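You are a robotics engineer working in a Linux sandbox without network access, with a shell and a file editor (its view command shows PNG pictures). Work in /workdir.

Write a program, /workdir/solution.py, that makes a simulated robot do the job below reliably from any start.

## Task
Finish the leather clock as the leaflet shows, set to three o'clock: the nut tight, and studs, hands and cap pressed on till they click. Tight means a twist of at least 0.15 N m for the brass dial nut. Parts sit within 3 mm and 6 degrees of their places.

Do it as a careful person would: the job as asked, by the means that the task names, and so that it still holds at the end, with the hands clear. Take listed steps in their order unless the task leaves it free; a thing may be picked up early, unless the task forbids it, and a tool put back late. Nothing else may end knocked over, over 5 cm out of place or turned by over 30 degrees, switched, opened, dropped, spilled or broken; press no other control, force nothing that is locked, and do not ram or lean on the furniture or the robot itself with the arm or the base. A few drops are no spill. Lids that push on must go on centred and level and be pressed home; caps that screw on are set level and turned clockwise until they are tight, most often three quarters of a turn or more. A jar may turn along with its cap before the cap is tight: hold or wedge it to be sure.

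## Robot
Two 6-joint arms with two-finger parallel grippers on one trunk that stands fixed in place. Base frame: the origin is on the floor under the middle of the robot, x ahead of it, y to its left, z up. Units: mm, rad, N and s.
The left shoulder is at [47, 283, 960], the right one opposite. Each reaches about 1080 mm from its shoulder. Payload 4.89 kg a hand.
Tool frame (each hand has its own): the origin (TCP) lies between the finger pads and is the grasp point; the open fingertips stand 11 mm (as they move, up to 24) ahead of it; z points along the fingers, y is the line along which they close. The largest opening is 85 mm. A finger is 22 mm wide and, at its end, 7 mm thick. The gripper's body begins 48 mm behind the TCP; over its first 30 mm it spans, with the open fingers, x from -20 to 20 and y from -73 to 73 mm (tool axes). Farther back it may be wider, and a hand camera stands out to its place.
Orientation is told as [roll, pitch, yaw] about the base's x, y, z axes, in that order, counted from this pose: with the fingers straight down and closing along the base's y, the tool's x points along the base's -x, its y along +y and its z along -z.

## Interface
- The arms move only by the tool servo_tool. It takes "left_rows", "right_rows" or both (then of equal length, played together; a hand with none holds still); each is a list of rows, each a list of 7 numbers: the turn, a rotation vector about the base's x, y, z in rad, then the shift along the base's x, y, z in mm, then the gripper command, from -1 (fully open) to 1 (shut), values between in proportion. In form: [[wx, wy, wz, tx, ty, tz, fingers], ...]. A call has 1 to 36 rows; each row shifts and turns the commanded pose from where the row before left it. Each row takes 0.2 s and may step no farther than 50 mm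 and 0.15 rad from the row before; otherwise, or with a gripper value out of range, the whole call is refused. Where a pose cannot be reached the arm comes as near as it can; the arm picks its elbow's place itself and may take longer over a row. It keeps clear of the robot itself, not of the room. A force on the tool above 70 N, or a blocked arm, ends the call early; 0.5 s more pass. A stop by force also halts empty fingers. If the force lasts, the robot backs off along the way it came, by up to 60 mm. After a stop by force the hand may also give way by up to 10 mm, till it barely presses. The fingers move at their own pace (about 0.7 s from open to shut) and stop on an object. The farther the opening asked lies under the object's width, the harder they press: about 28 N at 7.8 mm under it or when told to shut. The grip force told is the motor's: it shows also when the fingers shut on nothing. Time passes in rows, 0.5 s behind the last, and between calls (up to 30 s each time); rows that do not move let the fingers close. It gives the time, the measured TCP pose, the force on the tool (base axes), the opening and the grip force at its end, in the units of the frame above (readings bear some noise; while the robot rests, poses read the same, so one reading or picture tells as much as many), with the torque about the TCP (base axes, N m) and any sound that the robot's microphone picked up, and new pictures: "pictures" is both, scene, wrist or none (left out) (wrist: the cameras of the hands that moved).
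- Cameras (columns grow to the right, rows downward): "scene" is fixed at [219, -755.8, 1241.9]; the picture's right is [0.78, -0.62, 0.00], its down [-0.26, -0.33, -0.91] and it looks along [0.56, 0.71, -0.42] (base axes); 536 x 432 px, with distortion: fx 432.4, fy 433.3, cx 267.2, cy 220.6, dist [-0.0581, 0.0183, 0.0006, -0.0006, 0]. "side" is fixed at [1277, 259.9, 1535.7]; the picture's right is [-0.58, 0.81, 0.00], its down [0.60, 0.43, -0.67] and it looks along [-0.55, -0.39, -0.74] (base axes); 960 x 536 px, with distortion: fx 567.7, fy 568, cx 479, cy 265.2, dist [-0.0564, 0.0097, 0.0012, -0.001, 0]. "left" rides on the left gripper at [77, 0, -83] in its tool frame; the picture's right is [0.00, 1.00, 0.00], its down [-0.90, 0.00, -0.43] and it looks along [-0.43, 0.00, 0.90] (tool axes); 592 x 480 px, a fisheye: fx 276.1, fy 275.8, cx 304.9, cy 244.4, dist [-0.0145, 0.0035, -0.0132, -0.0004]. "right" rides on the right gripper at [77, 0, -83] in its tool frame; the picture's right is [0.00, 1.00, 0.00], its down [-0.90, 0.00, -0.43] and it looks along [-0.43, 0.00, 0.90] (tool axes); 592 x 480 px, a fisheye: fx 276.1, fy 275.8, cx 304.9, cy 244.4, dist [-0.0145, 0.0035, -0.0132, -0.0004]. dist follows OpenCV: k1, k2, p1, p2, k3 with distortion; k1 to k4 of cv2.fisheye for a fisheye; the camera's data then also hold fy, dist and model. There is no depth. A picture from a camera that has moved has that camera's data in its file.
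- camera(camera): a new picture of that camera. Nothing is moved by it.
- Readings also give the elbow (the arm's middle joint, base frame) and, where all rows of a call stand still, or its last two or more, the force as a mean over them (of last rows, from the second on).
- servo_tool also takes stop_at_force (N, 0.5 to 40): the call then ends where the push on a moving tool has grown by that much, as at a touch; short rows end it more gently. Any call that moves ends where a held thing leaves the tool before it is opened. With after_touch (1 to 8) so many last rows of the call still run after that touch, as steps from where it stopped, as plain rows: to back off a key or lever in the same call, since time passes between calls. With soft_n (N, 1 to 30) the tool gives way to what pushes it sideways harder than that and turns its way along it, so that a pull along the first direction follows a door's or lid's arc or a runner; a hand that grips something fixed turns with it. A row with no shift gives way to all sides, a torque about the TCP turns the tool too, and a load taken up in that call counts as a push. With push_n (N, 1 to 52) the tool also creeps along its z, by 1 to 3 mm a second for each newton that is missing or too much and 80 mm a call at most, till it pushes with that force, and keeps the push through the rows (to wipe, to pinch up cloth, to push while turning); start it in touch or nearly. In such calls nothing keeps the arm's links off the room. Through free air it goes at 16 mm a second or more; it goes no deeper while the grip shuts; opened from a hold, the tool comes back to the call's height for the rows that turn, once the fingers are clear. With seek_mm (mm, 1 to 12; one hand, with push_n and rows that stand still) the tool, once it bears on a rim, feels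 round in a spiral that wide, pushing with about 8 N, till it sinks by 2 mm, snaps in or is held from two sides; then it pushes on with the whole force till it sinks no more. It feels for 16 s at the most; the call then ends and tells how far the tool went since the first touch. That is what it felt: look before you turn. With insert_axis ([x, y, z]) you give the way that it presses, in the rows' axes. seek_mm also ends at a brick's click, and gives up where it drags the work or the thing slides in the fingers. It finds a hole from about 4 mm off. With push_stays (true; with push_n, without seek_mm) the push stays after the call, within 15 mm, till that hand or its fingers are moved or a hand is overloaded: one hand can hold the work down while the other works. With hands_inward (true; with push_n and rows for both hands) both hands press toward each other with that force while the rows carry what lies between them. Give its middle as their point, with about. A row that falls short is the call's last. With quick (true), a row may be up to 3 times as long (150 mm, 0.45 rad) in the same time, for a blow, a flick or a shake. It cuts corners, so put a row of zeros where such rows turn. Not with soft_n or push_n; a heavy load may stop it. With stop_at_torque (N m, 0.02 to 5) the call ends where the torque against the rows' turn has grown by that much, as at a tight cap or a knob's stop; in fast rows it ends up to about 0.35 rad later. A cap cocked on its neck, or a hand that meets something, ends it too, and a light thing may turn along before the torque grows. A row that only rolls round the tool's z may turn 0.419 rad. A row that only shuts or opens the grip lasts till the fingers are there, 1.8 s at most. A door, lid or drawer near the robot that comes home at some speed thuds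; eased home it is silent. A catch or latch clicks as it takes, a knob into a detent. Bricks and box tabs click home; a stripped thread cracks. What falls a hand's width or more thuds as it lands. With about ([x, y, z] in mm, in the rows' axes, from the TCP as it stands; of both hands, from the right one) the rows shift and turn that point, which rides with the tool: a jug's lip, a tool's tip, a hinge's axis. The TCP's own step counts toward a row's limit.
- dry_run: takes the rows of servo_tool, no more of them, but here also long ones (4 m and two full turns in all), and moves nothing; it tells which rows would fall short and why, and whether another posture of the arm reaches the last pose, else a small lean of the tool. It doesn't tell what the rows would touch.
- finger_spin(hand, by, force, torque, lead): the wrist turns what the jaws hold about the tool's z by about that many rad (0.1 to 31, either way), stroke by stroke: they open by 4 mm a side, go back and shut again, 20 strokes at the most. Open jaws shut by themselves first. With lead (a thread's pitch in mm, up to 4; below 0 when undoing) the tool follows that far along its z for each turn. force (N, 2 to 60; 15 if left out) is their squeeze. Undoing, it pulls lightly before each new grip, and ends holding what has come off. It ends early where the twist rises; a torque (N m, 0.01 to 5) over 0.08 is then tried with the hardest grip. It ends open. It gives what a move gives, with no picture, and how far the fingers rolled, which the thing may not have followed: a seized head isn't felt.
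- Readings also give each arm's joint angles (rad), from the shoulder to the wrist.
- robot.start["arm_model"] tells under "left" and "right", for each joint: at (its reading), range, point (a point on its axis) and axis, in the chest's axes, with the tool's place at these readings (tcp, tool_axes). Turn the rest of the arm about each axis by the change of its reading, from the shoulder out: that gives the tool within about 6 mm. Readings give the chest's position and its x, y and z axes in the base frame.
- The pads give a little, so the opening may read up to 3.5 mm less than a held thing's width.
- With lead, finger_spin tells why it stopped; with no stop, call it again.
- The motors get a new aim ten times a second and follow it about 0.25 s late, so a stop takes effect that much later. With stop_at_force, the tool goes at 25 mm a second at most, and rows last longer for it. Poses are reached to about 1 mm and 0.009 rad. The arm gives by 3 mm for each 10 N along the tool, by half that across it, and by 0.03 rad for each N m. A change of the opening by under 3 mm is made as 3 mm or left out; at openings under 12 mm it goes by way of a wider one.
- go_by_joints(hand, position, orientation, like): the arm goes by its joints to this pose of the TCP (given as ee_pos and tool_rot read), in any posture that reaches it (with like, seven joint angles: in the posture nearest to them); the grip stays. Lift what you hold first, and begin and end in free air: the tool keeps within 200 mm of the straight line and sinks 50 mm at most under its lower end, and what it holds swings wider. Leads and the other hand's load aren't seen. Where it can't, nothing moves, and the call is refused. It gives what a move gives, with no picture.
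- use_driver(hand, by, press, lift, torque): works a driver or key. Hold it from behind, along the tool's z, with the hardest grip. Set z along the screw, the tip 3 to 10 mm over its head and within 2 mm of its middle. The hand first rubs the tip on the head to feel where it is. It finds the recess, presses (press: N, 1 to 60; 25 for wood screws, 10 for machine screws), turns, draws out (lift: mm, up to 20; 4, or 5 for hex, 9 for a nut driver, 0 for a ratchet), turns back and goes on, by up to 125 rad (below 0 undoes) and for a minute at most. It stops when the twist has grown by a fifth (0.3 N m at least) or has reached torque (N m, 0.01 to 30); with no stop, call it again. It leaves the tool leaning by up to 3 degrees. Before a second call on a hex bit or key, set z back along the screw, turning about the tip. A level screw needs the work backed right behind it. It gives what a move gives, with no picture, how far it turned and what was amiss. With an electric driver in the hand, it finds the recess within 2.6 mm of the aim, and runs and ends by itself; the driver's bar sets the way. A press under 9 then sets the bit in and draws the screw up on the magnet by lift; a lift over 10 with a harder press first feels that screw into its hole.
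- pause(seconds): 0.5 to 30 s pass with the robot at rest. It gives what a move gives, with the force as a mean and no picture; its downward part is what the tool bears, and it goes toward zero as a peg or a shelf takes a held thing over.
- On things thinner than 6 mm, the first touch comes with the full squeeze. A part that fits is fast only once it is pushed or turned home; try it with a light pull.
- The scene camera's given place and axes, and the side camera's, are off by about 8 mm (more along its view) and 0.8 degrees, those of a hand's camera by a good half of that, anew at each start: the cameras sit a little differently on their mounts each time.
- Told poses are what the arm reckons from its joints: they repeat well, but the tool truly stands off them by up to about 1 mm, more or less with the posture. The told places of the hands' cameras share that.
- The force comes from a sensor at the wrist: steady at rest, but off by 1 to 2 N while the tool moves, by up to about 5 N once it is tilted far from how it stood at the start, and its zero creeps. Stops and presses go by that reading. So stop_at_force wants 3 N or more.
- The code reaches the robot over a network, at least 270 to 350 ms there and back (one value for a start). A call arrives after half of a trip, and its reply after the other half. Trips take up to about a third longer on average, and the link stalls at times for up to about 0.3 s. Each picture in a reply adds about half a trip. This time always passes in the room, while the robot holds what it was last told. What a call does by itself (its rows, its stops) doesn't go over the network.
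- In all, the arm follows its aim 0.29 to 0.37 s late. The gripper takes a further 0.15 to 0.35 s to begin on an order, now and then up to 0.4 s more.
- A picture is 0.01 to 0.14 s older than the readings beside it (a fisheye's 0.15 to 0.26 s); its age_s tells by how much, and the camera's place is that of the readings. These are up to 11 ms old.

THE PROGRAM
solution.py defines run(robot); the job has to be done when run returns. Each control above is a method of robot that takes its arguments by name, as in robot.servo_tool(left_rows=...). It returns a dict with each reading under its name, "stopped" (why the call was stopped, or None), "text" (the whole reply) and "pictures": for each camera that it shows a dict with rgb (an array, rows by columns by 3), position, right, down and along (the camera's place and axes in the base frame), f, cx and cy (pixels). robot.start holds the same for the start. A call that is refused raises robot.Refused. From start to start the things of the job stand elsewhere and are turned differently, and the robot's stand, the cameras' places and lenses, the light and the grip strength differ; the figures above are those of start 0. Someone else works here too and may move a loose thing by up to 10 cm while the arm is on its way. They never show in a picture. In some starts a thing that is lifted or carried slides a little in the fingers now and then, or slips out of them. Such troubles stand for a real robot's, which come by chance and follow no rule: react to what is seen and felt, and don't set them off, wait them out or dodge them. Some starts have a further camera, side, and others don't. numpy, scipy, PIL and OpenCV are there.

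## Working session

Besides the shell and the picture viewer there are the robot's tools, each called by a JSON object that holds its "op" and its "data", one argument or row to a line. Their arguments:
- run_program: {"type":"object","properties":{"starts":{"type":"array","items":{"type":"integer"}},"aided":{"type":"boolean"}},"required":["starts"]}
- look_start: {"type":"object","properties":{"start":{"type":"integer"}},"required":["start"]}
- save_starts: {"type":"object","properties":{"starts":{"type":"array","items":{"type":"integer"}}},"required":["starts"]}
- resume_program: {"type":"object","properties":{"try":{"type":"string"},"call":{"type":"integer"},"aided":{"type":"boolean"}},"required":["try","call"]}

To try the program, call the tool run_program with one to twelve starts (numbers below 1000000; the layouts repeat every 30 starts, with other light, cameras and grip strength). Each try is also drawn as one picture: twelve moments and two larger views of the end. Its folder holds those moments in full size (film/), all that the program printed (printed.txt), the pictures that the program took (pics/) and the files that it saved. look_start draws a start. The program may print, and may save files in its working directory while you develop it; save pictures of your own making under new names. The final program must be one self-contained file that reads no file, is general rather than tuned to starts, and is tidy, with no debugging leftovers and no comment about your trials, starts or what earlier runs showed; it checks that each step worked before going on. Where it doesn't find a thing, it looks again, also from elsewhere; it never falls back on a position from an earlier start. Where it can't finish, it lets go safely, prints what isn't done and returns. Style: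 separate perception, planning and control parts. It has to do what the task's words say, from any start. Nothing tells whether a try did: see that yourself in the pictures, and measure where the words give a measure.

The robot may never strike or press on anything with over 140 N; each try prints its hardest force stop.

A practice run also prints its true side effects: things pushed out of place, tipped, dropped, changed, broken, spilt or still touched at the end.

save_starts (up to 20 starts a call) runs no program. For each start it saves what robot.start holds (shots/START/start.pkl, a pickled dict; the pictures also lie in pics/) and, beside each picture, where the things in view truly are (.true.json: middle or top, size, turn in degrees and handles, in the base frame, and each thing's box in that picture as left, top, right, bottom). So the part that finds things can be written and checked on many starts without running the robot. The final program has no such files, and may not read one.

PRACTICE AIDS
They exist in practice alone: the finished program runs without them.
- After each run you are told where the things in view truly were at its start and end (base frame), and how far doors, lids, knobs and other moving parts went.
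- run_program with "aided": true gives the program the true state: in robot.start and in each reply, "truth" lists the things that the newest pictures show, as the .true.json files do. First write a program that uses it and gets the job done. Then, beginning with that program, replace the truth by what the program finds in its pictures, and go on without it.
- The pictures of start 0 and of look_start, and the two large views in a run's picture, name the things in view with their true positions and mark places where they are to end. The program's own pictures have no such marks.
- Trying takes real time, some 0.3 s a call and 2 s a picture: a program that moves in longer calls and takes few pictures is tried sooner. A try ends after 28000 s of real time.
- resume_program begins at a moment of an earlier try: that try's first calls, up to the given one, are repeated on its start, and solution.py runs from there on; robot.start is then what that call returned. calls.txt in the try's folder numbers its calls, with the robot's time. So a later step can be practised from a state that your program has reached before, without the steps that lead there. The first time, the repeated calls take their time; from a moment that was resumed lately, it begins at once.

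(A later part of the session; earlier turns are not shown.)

```bash
cd /workdir && cat src/c2_parts.py
```

```text
def attitudes(tilt, bearings, spins=(0,), span=360):
    return [about(2, np.radians(b)) @ about(1, np.radians(tilt)) @ about(2, np.radians(spin))
            for b in np.arange(bearings) * span / bearings for spin in spins]


class Shape:
    """A kind of part as points on its faces and edges. Its origin is the middle of the face that seats, z points up."""

    def __init__(self, name, count, profile, guesses, rests, wall, square=False, blade=None, step=1.3):
        self.name, self.count, self.square, self.blade, self.step = name, count, square, blade, step
        self.guesses, self.rests, self.wall = np.array(guesses), np.radians(rests), wall
        self.radius = max(r for r, _, _ in profile)
        self.top, self.pin = max(z for _, z, _ in profile), -min(z for _, z, _ in profile)
        self.face_rows, self.edge_rows = [], []
        self.add_body(np.array(profile, float))
        if blade:
            self.add_blade(np.array(blade, float))
        faces, edges = np.vstack(self.face_rows).astype(np.float32), np.vstack(self.edge_rows).astype(np.float32)
        self.points, self.normals, self.areas, self.material = faces[:, :3], faces[:, 3:6], faces[:, 6], faces[:, 7].astype(int)
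        self.marks, self.tangents, self.sides = np.vstack([self.points, edges[:, :3]]), edges[:, 3:6], (edges[:, 6:9], edges[:, 9:])
        self.creased = (self.sides[0] * self.sides[1]).sum(1) < 0.88
        self.middle = np.array([0, 0, self.top / 2])
        self.reach = np.linalg.norm(self.points - self.middle, axis=1).max()

    def shares(self, length, scale=1.0):
        count = int(np.ceil(length / self.step / scale))
        return (np.arange(count)[:, None] + 0.5) / max(count, 1)

    def add_edge(self, first, last, one_side, other_side):
        shares = self.shares(np.linalg.norm(last - first), 1.6)
        rest = np.r_[(last - first) / max(len(shares), 1), one_side, other_side]
        self.edge_rows.append(np.c_[first + shares * (last - first), np.tile(rest, (len(shares), 1))])

    def add_body(self, profile):
        slopes = unit(np.diff(profile[:, :2], axis=0))
        for i, (first, second) in enumerate(zip(profile, profile[1:])):
            sides = 4 if self.square and second[2] == BLACK else 8 if first[0] < 3 and second[0] < 3 else 16
            half = np.tan(np.pi / sides)
            length = np.linalg.norm((second - first)[:2])
            for angle in np.arange(sides) * 2 * np.pi / sides:
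                out, across = heading(angle), heading(angle + np.pi / 2)
                normal, beside, before = (slopes[k, 0] * UP - slopes[k, 1] * heading(a)
                                          for k, a in ((i, angle), (i, angle + 2 * np.pi / sides), (i - 1, angle)))
                self.add_edge(*(r * (out + half * across) + z * UP for r, z, _ in (first, second)), normal, beside)
                self.add_edge(*(first[0] * (out + k * across) + first[1] * UP for k in (-half, half)), normal, before)
                for r, z, _ in first + self.shares(length) * (second - first):
                    along = (2 * self.shares(2 * r * half) - 1) * half
                    normals = normal + (sides > 4) * -slopes[i, 1] * along * across
                    area = 2 * r * half * length / len(along) / len(self.shares(length))
                    self.face_rows.append(np.c_[r * (out + along * across) + z * UP, unit(normals), np.full((len(along), 2), (area, second[2]))])

    def add_blade(self, outline):
        for x in np.arange(self.radius + self.step / 2, outline[-1, 0], self.step):
            half = np.interp(x, *outline.T)
            ys = (2 * self.shares(2 * half)[:, 0] - 1) * half
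            self.face_rows += [[[x, y, z, 0, 0, up, 2 * half / len(ys) * self.step, BLACK]] for y in ys for z, up in ((1.5, 1), (0, -1))]
        for first, second in zip(outline, outline[1:]):
            for side in (-1, 1):
                self.add_edge(*(np.array([x, side * y, 0.75]) for x, y in (first, second)), UP, -UP)


def ring_profile(inner, outer, height, material):
    return [(r, z, material) for r, z in ((inner, height), (outer, height), (outer, 0), (inner, 0), (inner, height))]


def hand_shape(name, hub, hole, blade):
    pitch, roll = np.radians([(0, 0), (11, 0), (23, 0), (-11, 0), (-22, 0), (-40, 0),
                              (0, 180), (-15, 180), (0, 90), (0, -90), (-15, 90), (-15, -90)]).T
    guesses = (about(2, np.radians(np.arange(0, 360, 6)))[:, None] @ about(1, pitch) @ about(0, roll)).reshape(-1, 3, 3)
    return Shape(name, 1, ring_profile(hole, hub, 8, BLACK), guesses, [0], (0, 8), blade=blade)


def ring_shape(name, hole, radius, height, material, step):
    return Shape(name, 1, ring_profile(hole, radius, height, material), attitudes(0, 1) + attitudes(25, 8) + attitudes(90, 12, span=180), [0],
                 (0, height), step=step)


PIN = [(2.4, -6.8, SILVER), (1.25, -8, SILVER), (0, -8, SILVER)]
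TURQUOISE = Shape(
    "turquoise stud", 1,
    [(0, 13.5, TEAL), (3.5, 13.1, TEAL), (7, 11.3, TEAL), (9.3, 8.5, TEAL), (11, 8.2, SILVER), (11, 0, SILVER), (2.4, 0, SILVER)] + PIN,
    attitudes(0, 1) + attitudes(40, 12) + attitudes(90, 16) + attitudes(147, 12) + attitudes(180, 1), [0, 39.4, 90], (0, 8.2))
PYRAMID = Shape(
    "pyramid stud", 3, [(0, 13, BLACK), (9, 8, BLACK), (9, 0, BLACK), (2.4, 0, BLACK)] + PIN,
    attitudes(0, 8, span=90) + attitudes(20, 8, (0, 30, 60)) + attitudes(46, 24, (0, 45)) + attitudes(90, 24) + attitudes(151, 24),
    [0, 45.9, 90], (0, 8), square=True)
ROUND = Shape(
    "round stud", 8, [(0, 12, SILVER), (3, 12, SILVER), (6.4, 11.1, SILVER), (8, 9.3, SILVER), (8, 0, SILVER), (2.4, 0, SILVER)] + PIN,
    attitudes(0, 1) + attitudes(50, 16) + attitudes(90, 24) + attitudes(130, 16) + attitudes(166, 6), [90, 0, 49.8], (0, 9.3), step=1.1)
ROSETTE = ring_shape("rosette", 5.3, 26.2, 8, RED, 2.2)
NUT = ring_shape("nut", 5, 13.5, 9, BRASS, 1.5)
HOUR_HAND = hand_shape("hour hand", 8.5, 3.5, [(9, 2), (31, 2), (39, 6.2), (54, 0)])
MINUTE_HAND = hand_shape("minute hand", 7.5, 2.5, [(8, 2), (46, 2), (54, 6), (72, 0)])
CAP = Shape("cap", 1, [(0, 12, BRASS), (3, 11.5, BRASS), (5.3, 10, BRASS), (6.5, 7.5, BRASS), (6.5, 0, BRASS), (1.4, 0, BRASS)],
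            attitudes(0, 1) + attitudes(90, 16) + attitudes(150, 8), [0, 90], (0, 7.5), step=1.0)
SHAPES = (TURQUOISE, PYRAMID, ROUND, ROSETTE, NUT, HOUR_HAND, MINUTE_HAND, CAP)


class Part:
    def __init__(self, shape, pose, score=0.0, fill=1.0, trust=0.0):
        self.shape, self.pose, self.score, self.fill, self.merit, self.trust = shape, pose, score, fill, score, trust
        self.sure = True

    @property
    def middle(self):
        return self.pose.apply(self.shape.middle)

    @property
    def points(self):
        return self.pose.apply(self.shape.points)

    @property
    def tilt(self):
        return np.arccos(np.clip(self.pose.R[2, 2], -1, 1))


def edge_field(rgb):
    """The direction of the edges as a doubled angle, so that both senses agree; longest on an edge's crest."""
    light = blur(np.log(rgb + 20), 0.8)
    slope = np.gradient(light, axis=0) + 1j * np.gradient(light, axis=1)
    doubled = -(slope ** 2).mean(-1)
    doubled /= cv2.dilate(np.abs(doubled).astype(np.float32), disc(3)) + EDGE_FLOOR ** 2
    return np.dstack([doubled.real, doubled.imag])


EDGE_FLOOR, EDGE_WORTH, PIN_WORTH, USUAL_BONUS = 0.03, 2.0, 2.0, 0.08


class Fitter:
    """Fits a kind of part to what several pictures show around one place."""
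    CELL = 0.75

    def __init__(self, shape, place, views, scene, others=(), leeway=9.0):
        self.shape, self.shifts = shape, int(leeway / (2 * self.CELL))
        self.floor, self.support, self.dial = scene.floor, scene.support, scene.dial
        self.half = int(1.15 * shape.reach / (2 * self.CELL)) + 5
        size = 2 * (2 * (self.half + self.shifts) + 1)
        steps = (np.arange(size) - (size - 1) / 2) * self.CELL
        self.place = np.array(place, float)
        grid = level_grid(place[0] + steps, place[1] + steps, place[2])
        materials, layer = np.unique(shape.material, return_inverse=True)
        self.layer = np.r_[layer, np.full(len(shape.tangents), len(materials))]
        self.corner, self.crops, self.strange = grid[0, 0], [], []
        for view in views:
            looks, seen = view.sample(grid, scene.materials(view))
            trust = (seen & ~scene.screen.hides(grid, view.pose.p) & ~self.taken(others, view.pose.p, size)).astype(np.float32)[..., None]
            layers = [np.dstack([looks[..., m], np.ones_like(trust)]) for m in materials] + [edge_field(view.sample(grid)[0])]
            self.strange.append(np.minimum(looks[..., [SILVER, BRASS, RED, TEAL]].sum(-1) + ramp(looks[..., BLACK], 0.6, 1), 1) * trust[..., 0])
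            self.crops.append((view.pose.p, np.array([blur(layer * trust, 0.7) for layer in layers])))

    def taken(self, others, eye, size):
        """The cells of a crop that other parts fill."""
        mask = np.zeros((size, size), np.uint8)
        for other in others:
            rays = other.points - eye
            cells = np.round((eye + rays * (self.corner[2] - eye[2]) / rays[:, 2:] - self.corner)[:, :2] / self.CELL).astype(int)
            mask[tuple(cells[((cells >= 0) & (cells < size)).all(1)].T)] = 1
        return cv2.dilate(mask, disc(2)) > 0

    def outline(self, middles, axes, eye):
        """For poses: where each of the shape's marks falls in a crop, and what the two channels of its layer count there."""
        shape, axes = self.shape, axes.astype(np.float32)
        sight = unit(eye - middles).astype(np.float32)
        own = np.einsum("bi,bij->bj", sight, axes)
        facing = own @ shape.normals.T
        area = shape.areas * np.maximum(facing, 0) / sight[:, 2:]
        mirrored = 2 * facing * (axes[:, 2] @ shape.normals.T) - sight[:, 2:]
        shows = np.where(shape.material == SILVER, ramp(mirrored, -0.35, 0.45), np.float32(1))
        one, other = (own @ side.T > 0 for side in shape.sides)
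        along = axes @ shape.tangents.T
        x, y = (along[:, i] - along[:, 2] * (sight[:, i] / sight[:, 2])[:, None] for i in (0, 1))
        worth = EDGE_WORTH * np.where(shape.creased, one | other, one ^ other) / (np.hypot(x, y) + np.float32(1e-6))
        weights = np.array([np.c_[2 * area * shows, worth * (x * x - y * y)], np.c_[-area * shows * shows, worth * 2 * x * y]])
        if shape.pin:
            below = shape.marks[:, 2] < 0
            x, y, z = shape.marks[below].T
            x, y = (c - z * (own[:, i] / (own[:, 2] + np.float32(1e-6)))[:, None] for i, c in enumerate((x, y)))
            clear = ramp((np.maximum(np.abs(x), np.abs(y)) if shape.square else np.hypot(x, y)) - shape.radius, -0.5, 0.5)
            in_front = (own[:, 2:] < 0) * np.where(shape.square, PIN_WORTH, np.nonzero(below)[0] >= len(shape.points))
            weights[..., below] *= PIN_WORTH * clear + in_front * (1 - clear)
        rays = axes @ (shape.marks - shape.middle).T.astype(np.float32) + (middles - eye)[..., None].astype(np.float32)
        cells = rays[:, :2] * (np.float32(self.corner[2] - eye[2]) / rays[:, 2:]) + (eye - self.corner)[:2, None].astype(np.float32)
        return cells / np.float32(self.CELL), weights

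    def scores(self, middles, axes):
        """The area that each pose explains less the area that speaks against it, and the area that is in sight."""
        gain, in_sight, faces = 0.0, 0.0, len(self.shape.points)
        for eye, layers in self.crops:
            cells, weights = self.outline(middles, axes, eye)
            size = layers.shape[1]
            rows = np.clip(cells[:, 0], 0, size - 1) + (self.layer * size).astype(np.float32)
            found = cv2.remap(layers.reshape(-1, size, 2), np.ascontiguousarray(cells[:, 1]), rows, cv2.INTER_LINEAR)
            second = weights[1] * found[..., 1]
            gain, in_sight = gain + (weights[0] * found[..., 0] + second).sum(1), in_sight - second[:, :faces].sum(1)
        return gain / len(self.crops), in_sight / len(self.crops)

    def crowding(self, part):
        """The share of the band around a fit that is not bare bench either."""
        shares = []
        for (eye, _), strange in zip(self.crops, self.strange):
            own = self.taken([part], eye, len(strange)).astype(np.uint8)
            band = cv2.dilate(own, disc(6)) > cv2.dilate(own, disc(1))
            shares.append(strange[band].sum() / (band.sum() + 1))
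        return np.mean(shares)

    def unrest(self, middles, axes):
        """How far poses float above the bench or sink into it."""
        points = (self.shape.points[::3] - self.shape.middle) @ np.swapaxes(axes, 1, 2) + middles[:, None]
        return (np.maximum((self.floor.at(points) - points[..., 2]).max(1) + 0.1, 0)
                + np.maximum((points[..., 2] - self.support.at(points)).min(1) - 0.5, 0))

    def resting(self, axes, level):
        return level + 0.2 - (axes[:, 2] @ (self.shape.points - self.shape.middle).T).min(1)

    def scores_by_shift(self, middles, axes):
        """The poses' scores at every shift within the leeway, on a coarse grid."""
        width, total = 2 * self.half + 1, np.zeros((len(axes), (2 * self.shifts + 1) ** 2))
        for eye, layers in self.crops:
            coarse = np.array([cv2.resize(layer, None, fx=0.5, fy=0.5, interpolation=cv2.INTER_AREA) for layer in layers])
            windows = sliding_window_view(np.moveaxis(coarse, -1, 0), (2 * self.shifts + 1,) * 2, (2, 3)).reshape(2, -1, total.shape[1])
            for first in range(0, len(axes), 120):
                some = np.s_[first:first + 120]
                cells, weights = self.outline(middles[some], axes[some], eye)
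                cells = np.clip(np.round((cells - 0.5) / 2).astype(np.int32) - self.shifts, 0, width - 1)
                bins = (self.layer * width + cells[:, 0]) * width + cells[:, 1]
                for weight, window in zip(weights, windows):
                    used = weight != 0
                    starts = np.r_[0, np.cumsum(used.sum(1))]
                    total[some] += csr_matrix((weight[used], bins[used], starts), (len(bins), len(window)), np.float32) @ window
        return total / len(self.crops)

    def first_guesses(self, levels, count):
        """The best of the usual attitudes, each at its best shift."""
        axes = np.concatenate([self.shape.guesses] * len(levels))
        middles = np.tile(self.place, (len(axes), 1))
        middles[:, 2] = self.resting(axes, np.repeat(levels, len(self.shape.guesses)))
        total = self.scores_by_shift(middles, axes)
        shifts = np.stack(np.unravel_index(total.argmax(1), (2 * self.shifts + 1,) * 2), 1)
        middles[:, :2] += (shifts - self.shifts) * 2 * self.CELL
        order = np.argsort(np.minimum(self.unrest(middles, axes), 4) * 2 - total.max(1))
        chosen = [order[np.abs(axes[order, 2, 2] - np.cos(self.shape.rests[0])).round(2).argmin()]]
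        for i in order[:12 * count]:
            if len(chosen) < count and all(np.abs(axes[i] - axes[j])[:, 0 if self.shape.blade else 2:].max() > 0.4 for j in chosen):
                chosen.append(i)
        return [(middles[i], axes[i]) for i in chosen]

    def refine(self, middle, axes, spread, rounds=9):
        """Improves a pose by sampling around it; the spread is for its place (mm) and its turns about the room's axes."""
        rng = np.random.default_rng(0)
        spread = np.array(spread, float) * np.r_[1, 1, 1, np.full(3, 1 / self.shape.reach)]
        ranks = np.log(10.5 / np.arange(1, 11))
        for _ in range(rounds):
            steps = rng.normal(size=(20, 6)) * spread
            steps = np.vstack([steps, -steps])
            middles, turned = middle + steps[:, :3], turn(steps[:, 3:]) @ axes
            best = steps[np.argsort(1.5 * self.unrest(middles, turned) ** 2 - self.scores(middles, turned)[0])[:10]]
            step = ranks @ best / ranks.sum()
            middle, axes = middle + step[:3], turn(step[3:]) @ axes
            spread = 0.5 * spread + 0.45 * np.sqrt(ranks @ best ** 2 / ranks.sum())
        gain, most = self.scores(middle[None], axes[None])
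        score = gain[0] - 1.5 * self.unrest(middle[None], axes[None])[0] ** 2
        return Part(self.shape, Pose(middle - axes @ self.shape.middle, axes), score, score / (most[0] + 10))

    def settled(self, part):
        """The same fit in the nearest attitude that rests on flat ground, where that explains the pictures as well."""
        tilt = self.shape.rests[np.abs(self.shape.rests - part.tilt).argmin()]
        if abs(tilt - part.tilt) > 0.3:
            return part
        axis = part.pose.R[:, 2]
        axes = turn(unit(np.cross(UP, axis)) * (tilt - part.tilt)) @ part.pose.R
        if self.shape.square and tilt > 0:
            axes = axes @ about(2, wrap(bearing(axes[2]), np.pi / 2))
        lowest = part.points[part.points[:, 2].argmin()]
        height = self.resting(axes[None], self.support.at(lowest))[0]
        steady = self.refine(np.r_[part.middle[:2], height], axes, (0.7, 0.7, 0, 0, 0, 1.5), 7)
        flat = np.ptp(self.support.at(part.points)) < 1
        return steady if steady.score > (0.8 if flat else 0.93) * part.score else part

    def fit(self, tries=3, expected=None):
        near = self.floor.at(self.place + level_grid(range(-9, 10, 3), range(-9, 10, 3), 0))
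        levels = [level for level in np.unique(near) if abs(level + 8 - self.place[2]) < 14] or [self.place[2] - 8]
        parts = [self.refine(middle, axes, (1, 1, 1, 2.5, 2.5, 2)) for middle, axes in self.first_guesses(levels, tries)]
        usual = self.shape.rests[0]
        part = self.settled(max(parts, key=lambda part: part.score * (1 + USUAL_BONUS * (abs(part.tilt - usual) < 0.25))))
        if expected:
            likely = self.settled(self.refine(np.r_[part.middle[:2], expected.middle[2]] if overlap(part, expected) else expected.middle,
                                              expected.pose.R, (1.5, 1.5, 0.3, 1, 1, 2)))
            part = likely if likely.score * (1 + expected.trust) > part.score else part
        part.merit = part.score * np.clip(part.fill / 0.7, 0, 1) * ramp(self.crowding(part), 0.65, 0.15) * (not self.dial.teeters(part))
        return part


def best_views(views, place, relief, count):
    """The views that show a place most steeply and closely."""
    patch = place + level_grid((-8, 0, 8), (-8, 0, 8), 0)
    worth = [np.mean(view.sample(patch)[1] & ~relief.hides(patch, view.pose.p)) / np.linalg.norm(view.pose.p - place) ** 2
             for view in views]
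    return [views[i] for i in np.argsort(worth)[::-1][:count] if worth[i] > 0]


def look_alikes(shape, looks, cell):
    """Cells where something of this kind may lie, the likeliest first."""
    own = looks[..., np.unique(shape.material[shape.points[:, 2] >= 0])].max(-1)
    own = blur(own - 0.6 * looks[..., SILVER] * (BLACK in shape.material), 0.55 * shape.radius / cell)
    peaks = np.argwhere((own >= cv2.dilate(own, disc(8 / cell))) & (own > 0.15))
    return peaks[np.argsort(-own[tuple(peaks.T)])]


def assign(fits, wanted):
    """The fits that together explain most, one to a place and no more of a kind than is wanted."""
    fits = sorted((part for part in fits if part.merit > 8), key=lambda part: -part.merit)
    slots = [shape for shape, count in wanted.items() for _ in range(count)]
    sites, table = [], np.zeros((len(fits), len(slots)))
    choice = {}
    for part in fits:
        site = next((i for i, first in enumerate(sites) if overlap(part, first)), len(sites))
        sites += [part] * (site == len(sites))
        for slot, shape in enumerate(slots):
            if shape is part.shape and not table[site, slot]:
                table[site, slot], choice[site, slot] = part.merit, part
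    return [choice[pair] for pair in zip(*linear_sum_assignment(table, maximize=True)) if pair in choice]


def overlap(part, other):
    return min(np.linalg.norm((a.points - b.middle)[:, :2], axis=1).min() / b.shape.radius for a, b in ((part, other), (other, part))) < 0.3


def stands_at(part, home):
    return part.tilt < 0.3 and np.linalg.norm((part.pose.p - home.p) * [1, 1, 0.5]) < 2.5


def other_end(part, scene):
    """Where a clock hand's hub would lie if its fit were the wrong way round."""
    place = part.pose.apply([part.shape.blade[-2][0], 0, 0])
    return np.r_[place[:2], max(scene.floor.at(place), scene.bench.table) + 8]


def find_parts(wanted, views, scene, known=(), margin=70.0, near=None):
    """Searches the mat and the table around it, or just the neighbourhood of a place, for so many parts of each kind."""
    cell, bench = 1.5, scene.bench
    grid = bench.pose.apply(level_grid(np.arange(-margin, MAT_DEPTH + margin, cell),
                                       np.arange(-MAT_HALF - margin, MAT_HALF + margin, cell), 0))
    grid[..., 2] = np.maximum(scene.floor.at(grid), bench.table) + 7
    looks, weight = mean_over(views, map(scene.materials, views), grid, relief=scene.screen)
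    taken = Relief(bench.sheets)
    for part in known:
        taken.add_points(part.points)
    looks *= (ramp(weight, 0, 0.2) * (taken.grown(2).at(grid) == 0))[..., None]
    if near is not None:
        looks *= np.linalg.norm((grid - near)[..., :2], axis=-1, keepdims=True) < 160

    def fitted(shape, place, others):
        chosen = best_views(views, place, scene.screen, 5)
        if not chosen:
            return Part(shape, Pose(place, np.eye(3)))
        part = Fitter(shape, place, chosen, scene, others, 6.0).fit(2)
        part.merit *= ramp(bench.beyond_mat(part.middle), 1.1 * margin, 0.4 * margin)
        return part

    places = [(shape, grid[tuple(peak)]) for shape, count in wanted.items() if count
              for peak in look_alikes(shape, looks, cell)[:shape.count + 8]]
    fits = [fitted(shape, place, known) for shape, place in places]
    fits += [fitted(part.shape, other_end(part, scene), known) for part in assign(fits, wanted) if part.shape.blade]
    found = assign(fits, wanted)
    for shape, place in places:
        close = [part for part in found if np.linalg.norm(part.points - place, axis=1).min() < shape.radius + 12
                 and np.linalg.norm(part.middle - place) > part.shape.radius + 3]
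        if close and not shape.blade:
            fits.append(fitted(shape, place, list(known) + close))
    return assign(fits, wanted)


def map_clutter(views, bench, parts, least_size):
    """Heights of what stands around the mat and is none of the parts: low things beside it, leaning sheets behind it."""
    grid = level_grid(Relief.XS[::2], Relief.YS[::2], bench.table)
    strange = [np.minimum(bench.materials(view).sum(-1), 1) for view in views]
    (low, weight), (high, _) = (mean_over(views, strange, grid + rise * UP, 0.45) for rise in (3, 35))
    own = Relief(np.zeros_like(bench.ground.heights))
    for part in parts:
        own.add_points(part.points)
    outside = (bench.beyond_mat(grid) > 6) & (grid[..., 0] > bench.table_edge + 15) & (own.grown(4).at(grid) == 0)
    low, high = (((layer[..., 0] > 0.55) & outside).astype(np.uint8) for layer in (low, high))
    local = bench.pose.inverse().apply(grid)
    behind = local[..., 0] > MAT_DEPTH + 22
    things = cv2.morphologyEx(cv2.morphologyEx(low | high, cv2.MORPH_OPEN, disc(2)), cv2.MORPH_CLOSE, disc(2))
    things *= (local[..., 0] < MAT_DEPTH) | (np.abs(local[..., 1]) > MAT_HALF + 10)
    _, labels, stats, _ = cv2.connectedComponentsWithStats(cv2.morphologyEx(low * behind, cv2.MORPH_OPEN, disc(1)))
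    sheets = (labels > 0) & (2 * stats[:, 2:4].max(1) > least_size)[labels] | behind & (weight < 0.02)
    depth = 2 * np.cumsum(np.maximum.accumulate(cv2.dilate(sheets.astype(np.uint8), np.ones((3, 9))), 0), 0).astype(np.float32)
    depth = np.maximum(depth, cv2.dilate(depth * (depth > 40), np.ones((1, 35))))
    heights = things * (bench.table + 41), (depth > 0) * (bench.table + np.minimum(1.75 * depth + 4, 245))
    return [cv2.resize(layer.astype(np.float32), None, fx=2, fy=2, interpolation=cv2.INTER_NEAREST) for layer in heights]
```

```bash
cd /workdir && cat src/c3_dial.py; cat dev/trace.py; cat dev/build.sh; cat dev/fd.sh; sed -n 185,207p src/c4_plan.py
```

```text
FACE_RADIUS = 106.5


class Dial:
    def __init__(self, centre, noon):
        self.centre, self.noon = np.array(centre, float), noon
        self.fitted = []

    @property
    def pose(self):
        """Its face's middle, with x toward twelve o'clock."""
        return Pose(self.centre, about(2, self.noon))

    @property
    def parts(self):
        return [Part(shape, self.pose @ pose) for shape, pose in self.fitted]

    def carries(self, part):
        return np.linalg.norm((part.middle - self.centre)[:2]) < DIAL_RADIUS + part.shape.radius and part.middle[2] > self.centre[2]

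    def teeters(self, part):
        """Whether a part would lie on the dial's very edge, where it could not stay."""
        return self.carries(part) and np.linalg.norm((part.middle - self.centre)[:2]) > FACE_RADIUS - 2

    def draw(self, relief):
        relief.add_flat(self.centre + DIAL_RADIUS * CIRCLE)
        relief.add_flat(self.centre + 3 * CIRCLE + SHAFT_HEIGHT * UP)
        relief.add_flat(self.pose.apply(corners_of(TAB)))


def find_face(view, guess, leeway):
    """The middle of the dial's face, from the edge of its dark rim; None where too little of that shows."""
    steps = np.arange(-111 - leeway, 111 + leeway, 1.5)
    grid = level_grid(guess[0] + steps, guess[1] + steps, guess[2])
    rgb, seen = view.sample(grid)
    slope = np.dstack(np.gradient(blur(np.log(rgb[..., 0] + 8), 1)))
    slope *= seen[..., None] / (np.linalg.norm(slope, axis=-1, keepdims=True) + 0.08)
    out = level_grid(np.arange(-73, 74), np.arange(-73, 74), 0)[..., :2] * 1.5
    ring = -unit(out) * (np.abs(np.linalg.norm(out, axis=-1, keepdims=True) - FACE_RADIUS) < 1.5)
    votes = cv2.matchTemplate(slope, ring.astype(np.float32), cv2.TM_CCORR)
    centre = grid[tuple(np.array(np.unravel_index(votes.argmax(), votes.shape)) + 73)]
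    rays, across = heading(np.arange(180) * np.pi / 90), np.arange(-3.5, 3.6, 0.25)
    for _ in range(3):
        rgb, seen = view.sample(centre + rays[:, None] * (FACE_RADIUS + across)[:, None])
        inside, outside = rgb[:, :5, 0].mean(1), rgb[:, -5:, 0].mean(1)
        edge = 7.25 * (ramp(rgb[..., 0], outside[:, None], np.maximum(inside, outside + 1)[:, None]).mean(1) - 0.5)
        usable = seen.all(1) & (inside > 1.3 * outside + 5)
        terms, weights = np.c_[rays[:, :2], np.ones(len(rays))], usable * 1.0
        for _ in range(5):
            fit = np.linalg.solve(terms.T @ (terms * weights[:, None]) + np.diag([0.01, 0.01, 2]), terms.T @ (edge * weights))
            weights = usable / (1 + ((edge - terms @ fit) / 0.3) ** 2) ** 2
        centre = centre + np.r_[fit[:2], 0]
    return centre if weights.sum() > 30 and abs(fit[2]) < 2.5 else None


def find_noon(views, dial, bench):
    """The bearing of twelve o'clock from the red tab, and from the turquoise stud once that is on; or None."""
    angles = np.radians(np.arange(360))
    drum = Relief(bench.ground.heights)
    drum.add_flat(dial.centre + (DIAL_RADIUS + 1) * CIRCLE)

    def around(material, height, inner, outer):
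        grid = dial.centre + height * UP + np.arange(inner, outer)[:, None, None] * heading(angles)
        return mean_over(views, [bench.materials(view)[..., material] for view in views], grid, 0.3, drum)[0].mean((0, 2))

    marks = around(RED, TAB[4], 124, 136) - around(RED, TAB[4], 141, 150)
    if dial.fitted:
        marks += 2 * around(TEAL, 11, HOLE_CIRCLE - 5, HOLE_CIRCLE + 6)
    window = np.cos(np.clip(wrap(angles[:, None] - angles) / 0.1, -np.pi, np.pi))
    fit = np.where(window > 0, window, 0.3 * window * (window > -1)) @ marks
    return angles[fit.argmax()] if fit.max() > 1.5 else None


def true_noon(views, dial):
    """The dial's turn, bettered by where its holes and the studs in them show."""
    sweep, errors = np.radians(np.arange(-13, 13.1, 0.25)), []
    studs = [part.pose.p for part in dial.parts]
    for hole in hole_places(dial.centre, dial.noon):
        height = 6.0 * any(np.linalg.norm(stud - hole) < 5 for stud in studs)
        grid = dial.centre + height * UP + (HOLE_CIRCLE + np.arange(-1.5, 2))[:, None, None] * heading(bearing(hole - dial.centre) + sweep)
        for rgb, seen in (view.sample(grid) for view in views):
            orange = (rgb[..., 0] - rgb[..., 2]).mean(0)
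            weights = ramp(orange / max(np.percentile(orange, 85), 1), 0.55, 0.3)
            if seen.all() and weights.sum() > 4 and not weights[[0, -1]].any():
                errors.append(np.average(sweep, weights=weights))
    return dial.noon + (np.median(errors) if len(errors) > 1 else 0)


def find_hole(view, guess):
    """Where an empty hole shows near its reckoned place; that place itself where it doesn't."""
    spots = view.on_level(dark_spots(view), guess[2])
    near = spots[np.linalg.norm(spots - guess, axis=1) < 3]
    return near[0] if len(near) else guess


def turn_error(shape, home, views, scene):
    """By how much a clock hand on the shaft is turned from where it should point."""
    angles, middle = np.radians(np.arange(-180, 180, 0.5)), home.apply(shape.middle)
    others = [part for part in scene.dial.parts if part.shape.blade and part.shape is not shape]
    gains, _ = Fitter(shape, middle, views, scene, others, 0).scores(np.tile(middle, (len(angles), 1)), about(2, angles) @ home.R)
    return angles[gains.argmax()]


class Scene:
    """All that is known of the work place."""

    def __init__(self, bench, dial):
        self.bench, self.dial, self.loose = bench, dial, []
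        self.redraw()

    def redraw(self):
        self.ground = Relief(self.bench.ground.heights)
        self.dial.draw(self.ground)
        self.floor, self.support = self.ground.grown(-2), self.ground.grown(2)
        for hole in np.vstack([self.bench.pose.apply(BOARD_HOLES), hole_places(self.dial.centre - 9 * UP, self.dial.noon)]):
            self.floor.heights[self.floor.cells(hole + level_grid(range(-4, 5), range(-4, 5), 0))] = hole[2]
        self.screen = Relief(np.maximum(self.support.heights, self.bench.sheets))

    def materials(self, view):
        """The bench's reading of a picture, with the dial's orange face not taken for brass."""
        looks = self.bench.materials(view)
        looks[..., BRASS] *= view.reading(tuple(self.dial.centre // 3), self.unlike_face)
        return looks

    def unlike_face(self, view):
        face = (view.covered_by(self.dial.centre + DIAL_RADIUS * CIRCLE[::4] * 1.03) & view.clear) > 0
        unlike = np.ones(face.shape, np.float32)
        if face.any():
            rgb = blur(view.rgb, 0.7)[face]
            pink = chroma(rgb)[:, 1]
            unlike[face] = np.maximum(ramp(pink - np.median(pink), -0.08, -0.2), ramp(rgb[:, 2], 190, 222))
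        return unlike

    def others(self, part):
        return [other for other in self.loose + self.dial.parts if other is not part]

    def obstacles(self, but=None, blade=True):
        """Everything that the gripper must keep off, but for the body of one part."""
        relief = Relief(np.maximum.reduce([self.ground.heights, self.bench.clutter, self.bench.sheets]))
        for part in self.others(but):
            relief.add_points(part.points)
        if but and blade and but.shape.blade:
            relief.add_points(but.points[but.shape.points[:, 0] > but.shape.radius + 1])
        return relief


# ---- dev trace ----
import time, pickle, traceback, builtins
np.set_printoptions(precision=1, suppress=True, linewidth=200)
_LOG = open('log.txt', 'w'); _S = {'t': 0.0, 'truth': [], 'n': 0, 'calls': 0}; _VIEWS = []; _T0 = time.time()
def log(*a):
    _LOG.write('%5.0f c%d ' % (_S['t'], _S['calls']) + ' '.join(('%.2f' % x if isinstance(x, (float, np.floating)) else str(x)) for x in a) + '\n'); _LOG.flush()
def print(*a): log('PRINT', *a); builtins.print('%d' % _S['t'], *a)
def _mem():
    except Exception: return []
def wrapm(cls, name, before=None, after=None):
    f = getattr(cls, name)
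    def g(self, *a, **k):
        if before: before(self, *a, **k)
        r = f(self, *a, **k)
        if after: after(r, self, *a, **k)
        return r
    setattr(cls, name, g)
_TN = {'round stud': 'round silver stud', 'pyramid stud': 'black pyramid stud', 'hour hand': 'short hour hand', 'rosette': 'leather rosette', 'nut': 'brass dial nut', 'turquoise stud': 'turquoise stud'}
def truth_of(part):
    s = part.shape; c = part.pose.apply((s.points.min(0) + s.points.max(0)) / 2)
    T = [t for t in _S['truth'] if t['name'] == _TN.get(s.name)]
    if not T: return ''
    t = min(T, key=lambda t: np.linalg.norm(t['centre'] - c))
    return 'truth d%s tilt %s' % (np.array(t['centre']) - c, t.get('tilt'))
def dpart(p): return '%s %s tilt %d b%d fill %.2f merit %d' % (p.shape.name, p.middle, np.degrees(p.tilt), np.degrees(bearing(p.pose.R[:, 0 if p.shape.blade or p.tilt < .05 else 2])), p.fill, p.merit)
class _Robot:
    def __init__(s, r): s.r = r; s.start = r.start; s.Refused = r.Refused
    def __getattr__(s, n):
        f = getattr(s.r, n)
        def g(**k):
            r = f(**k); _S['calls'] += 1; _S['t'] = r.get('time_s', _S['t'])
            if r.get('truth'): _S['truth'] = r['truth']
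            if r.get('heard'): log('   heard', r['heard'])
            if r.get('stopped') and 'stop_at_force' not in k: log('   stopped', n, r['stopped'])
            return r
        return g
def _look(v, h):
    v.n = len(_VIEWS)
    _VIEWS.append(dict(n=len(_VIEWS), side=h.side, jpg=cv2.imencode('.webp', v.rgb.astype(np.uint8), [cv2.IMWRITE_WEBP_QUALITY, 95])[1], f=v.focal, c=v.centre, dist=v.dist, told=(v.told.p, v.told.R), width=v.width, mount=(h.mount.p, h.mount.R), tint=h.tint, truth=_S['truth'], t=_S['t']))
wrapm(Hand, 'look', after=_look)
def _known(r, L):
    _S['maps'] = [m[::2, ::2].astype(np.float16) for m in (L.scene.bench.clutter, L.scene.bench.sheets)]
    log('KNOWN', len(L.scene.loose), 'dial', L.scene.dial.centre, np.degrees(L.scene.dial.noon), 'mat', L.scene.bench.pose.p, np.degrees(bearing(L.scene.bench.pose.R[:, 0])), 'edge', L.scene.bench.table_edge, 'real %d' % (time.time() - _T0))
wrapm(Lookout, 'get_to_know', after=_known)
_fp = find_parts
def find_parts(*a):
    r = _fp(*a); log('  found', len(r), 'v%d' % len(_VIEWS))
    for p in r:
        if len(r) < 6 or p.fill < 0.5: log('     ', dpart(p), truth_of(p))
    return r
wrapm(Lookout, 'find_dial', after=lambda r, L: log('  find_dial', L.scene.dial.centre, np.degrees(L.scene.dial.noon), 'v%d' % len(_VIEWS)))
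_FITS = []
def _pp(p): return (p.shape.name, p.pose.p.copy(), p.pose.R.copy(), p.fill, p.trust)
def _state(L): sc = L.scene; return dict(mat=(sc.bench.pose.p, sc.bench.pose.R), edge=sc.bench.table_edge, dial=(sc.dial.centre, sc.dial.noon), fitted=[(s.name, p.p, p.R) for s, p in sc.dial.fitted], loose=[_pp(p) for p in sc.loose])
def _refit(r, L, part, views, leeway=9.0):
    _FITS.append(dict(state=_state(L), part=_pp(part), fit=_pp(r), views=[v.n for v in views], leeway=leeway))
    if leeway > 5: log('  fit', dpart(r), 'moved %.1f' % np.linalg.norm(r.middle - part.middle), truth_of(r), 'v%d' % len(_VIEWS))
wrapm(Lookout, 'refit', after=_refit)
wrapm(Lookout, 'last_look', after=lambda r, L, h, p, v: log('  last look', r, 'offset', h.offset, 'v%d' % len(_VIEWS)))
wrapm(Clockmaker, 'install', before=lambda m, s: log('SEAT', s.name, 'real %d' % (time.time() - _T0), 'MB', *_mem()))
def _mv(m, h, mv):
    T = mv.taken @ mv.grip
    log('  move', mv.side, 'cost', mv.cost, 'risk', mv.risk, 'el %d' % np.degrees(np.arcsin(min(1, -T.R[2, 2]))), 'lean %d' % np.degrees(np.arccos(np.clip(-mv.grip.R[2, 2], -1, 1))), 'w', mv.width, mv.opening, 'pull' if mv.pull is not None else 'seat' if mv.rest is None else 'rest %s tilt %d' % (mv.rest.p, np.degrees(np.arccos(np.clip(mv.rest.R[2, 2], -1, 1)))), '' if mv.pull is None else mv.pull)
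wrapm(Clockmaker, 'hover', before=_mv)
wrapm(Clockmaker, 'take', after=lambda r, m, h, p, mv, v: log('  held', h.load.pose.p, 'vs plan', h.load.pose.p - mv.grip.inverse().p, 'w', h.width))
_follow = Hand.follow
def _f(self, poses, step=45.0, rest=0, **o):
    f0 = self.force; r = _follow(self, poses, step, rest, **o)
    e = self.pose.p - poses[-1].p
    if self.stopped or np.linalg.norm(e) > 1.8 or _S.get('v'): log('    follow', o.get('stop_at_force', ''), 'err', e, 'tool', e @ self.pose.R, 'dF', self.force - f0, 'STOP' if self.stopped else '')
    return r
Hand.follow = _f
def _fin(r, m, h, home, seat, start, gap):
    e = h.pose.p - home.p; log('  in at', e, 'tool', (e * [1, 1, 0]) @ home.R, 'gap', gap, 'pecks', _S['n'], 'w', h.width, 'v%d' % len(_VIEWS)); _S['n'] = 0
wrapm(Clockmaker, 'feel_in', after=_fin)
def _ro(g, place): _S['n'] += 1; log('    miss', place)
wrapm(Guess, 'rule_out', before=_ro)
_fh = find_hole
def find_hole(view, guess):
    r = _fh(view, guess); log('  hole', r - guess); return r
_te = turn_error
def turn_error(*a):
    r = _te(*a); log('  turn error', np.degrees(r), 'v%d' % len(_VIEWS)); return r
wrapm(Clockmaker, 'push_on', after=lambda r, m, s, f: log('  pushed', f, 'height', r))
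wrapm(Hand, 'spin', after=lambda r, h, **k: log('  spin', h.pose.p, h.stopped, [l for l in h.reading['text'].split('\n') if 'roll' in l or 'twist' in l][:2]))
wrapm(Clockmaker, 'sits_in', after=lambda r, m, s: log('  sits_in', r))
wrapm(Lookout, 'shows_in', after=lambda r, m, s: log('  shows_in', r))
_run = run
def run(robot):
    try: _run(_Robot(robot))
    except Exception: log(traceback.format_exc()); builtins.print(traceback.format_exc()[-700:])
    finally:
        pickle.dump(_VIEWS, open('views.pkl', 'wb')); pickle.dump((_FITS, _S.get('maps')), open('fits.pkl', 'wb')); log('END real %d' % (time.time() - _T0))
cd /workdir; cat src/a_geom.py src/b_view.py src/c[1-4]_*.py src/d_hand.py src/e_look.py src/f_task.py > solution.py
[ "$1" = final ] || cat dev/trace.py >> solution.py
python -m pyflakes solution.py 2>/dev/null; python -m py_compile solution.py; wc -l solution.py
export OMP_NUM_THREADS=1 OPENBLAS_NUM_THREADS=1; python dev/find_test.py 1 2 3 5 7 9 11 13 & python dev/find_test.py 14 15 17 22 26 27 28; wait
    `cost` counts the whole way to the seat, `risk` the taking alone. With `pull`, the part is only dragged that far."""

    def __init__(self, cost, risk=np.inf, side=None, taken=None, grip=None, width=0.0, play=0.0, rest=None, pull=None):
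        self.cost, self.risk, self.side, self.taken, self.grip = cost, risk, side, taken, grip
        self.width, self.opening, self.rest, self.pull = width, width + 2 * play, rest, pull


def cheapest(moves):
    return min(moves, key=lambda move: move.cost, default=Move(np.inf))


def seat_poses(space, side, seat, dial, grips):
    """For each way round that a part may be seated and each grip: the cost, and how far above home the fingers let it go."""
    gaps = np.maximum(seat.slack, 1.7 - grips.lowest)
    home = dial.pose @ seat.pose
    axes = home.R @ like_turns(seat.shape)
    usable = (grips.leans < (0.05 if seat.shape is NUT else SEAT_LEAN + 0.01)) & (gaps < seat.entry - 3.2)
    table = np.full((len(axes), len(gaps)), np.inf)
    if usable.any():
        table[:, usable] = grips.only(usable).costs(space, side, home.p, axes, 3, gaps[usable] + 2 * (seat.shape is NUT))
    return axes, table + 1.5 * ramp(seat.entry - gaps, 6, 3.2) + 1.5 * grips.leans ** 2, gaps
```

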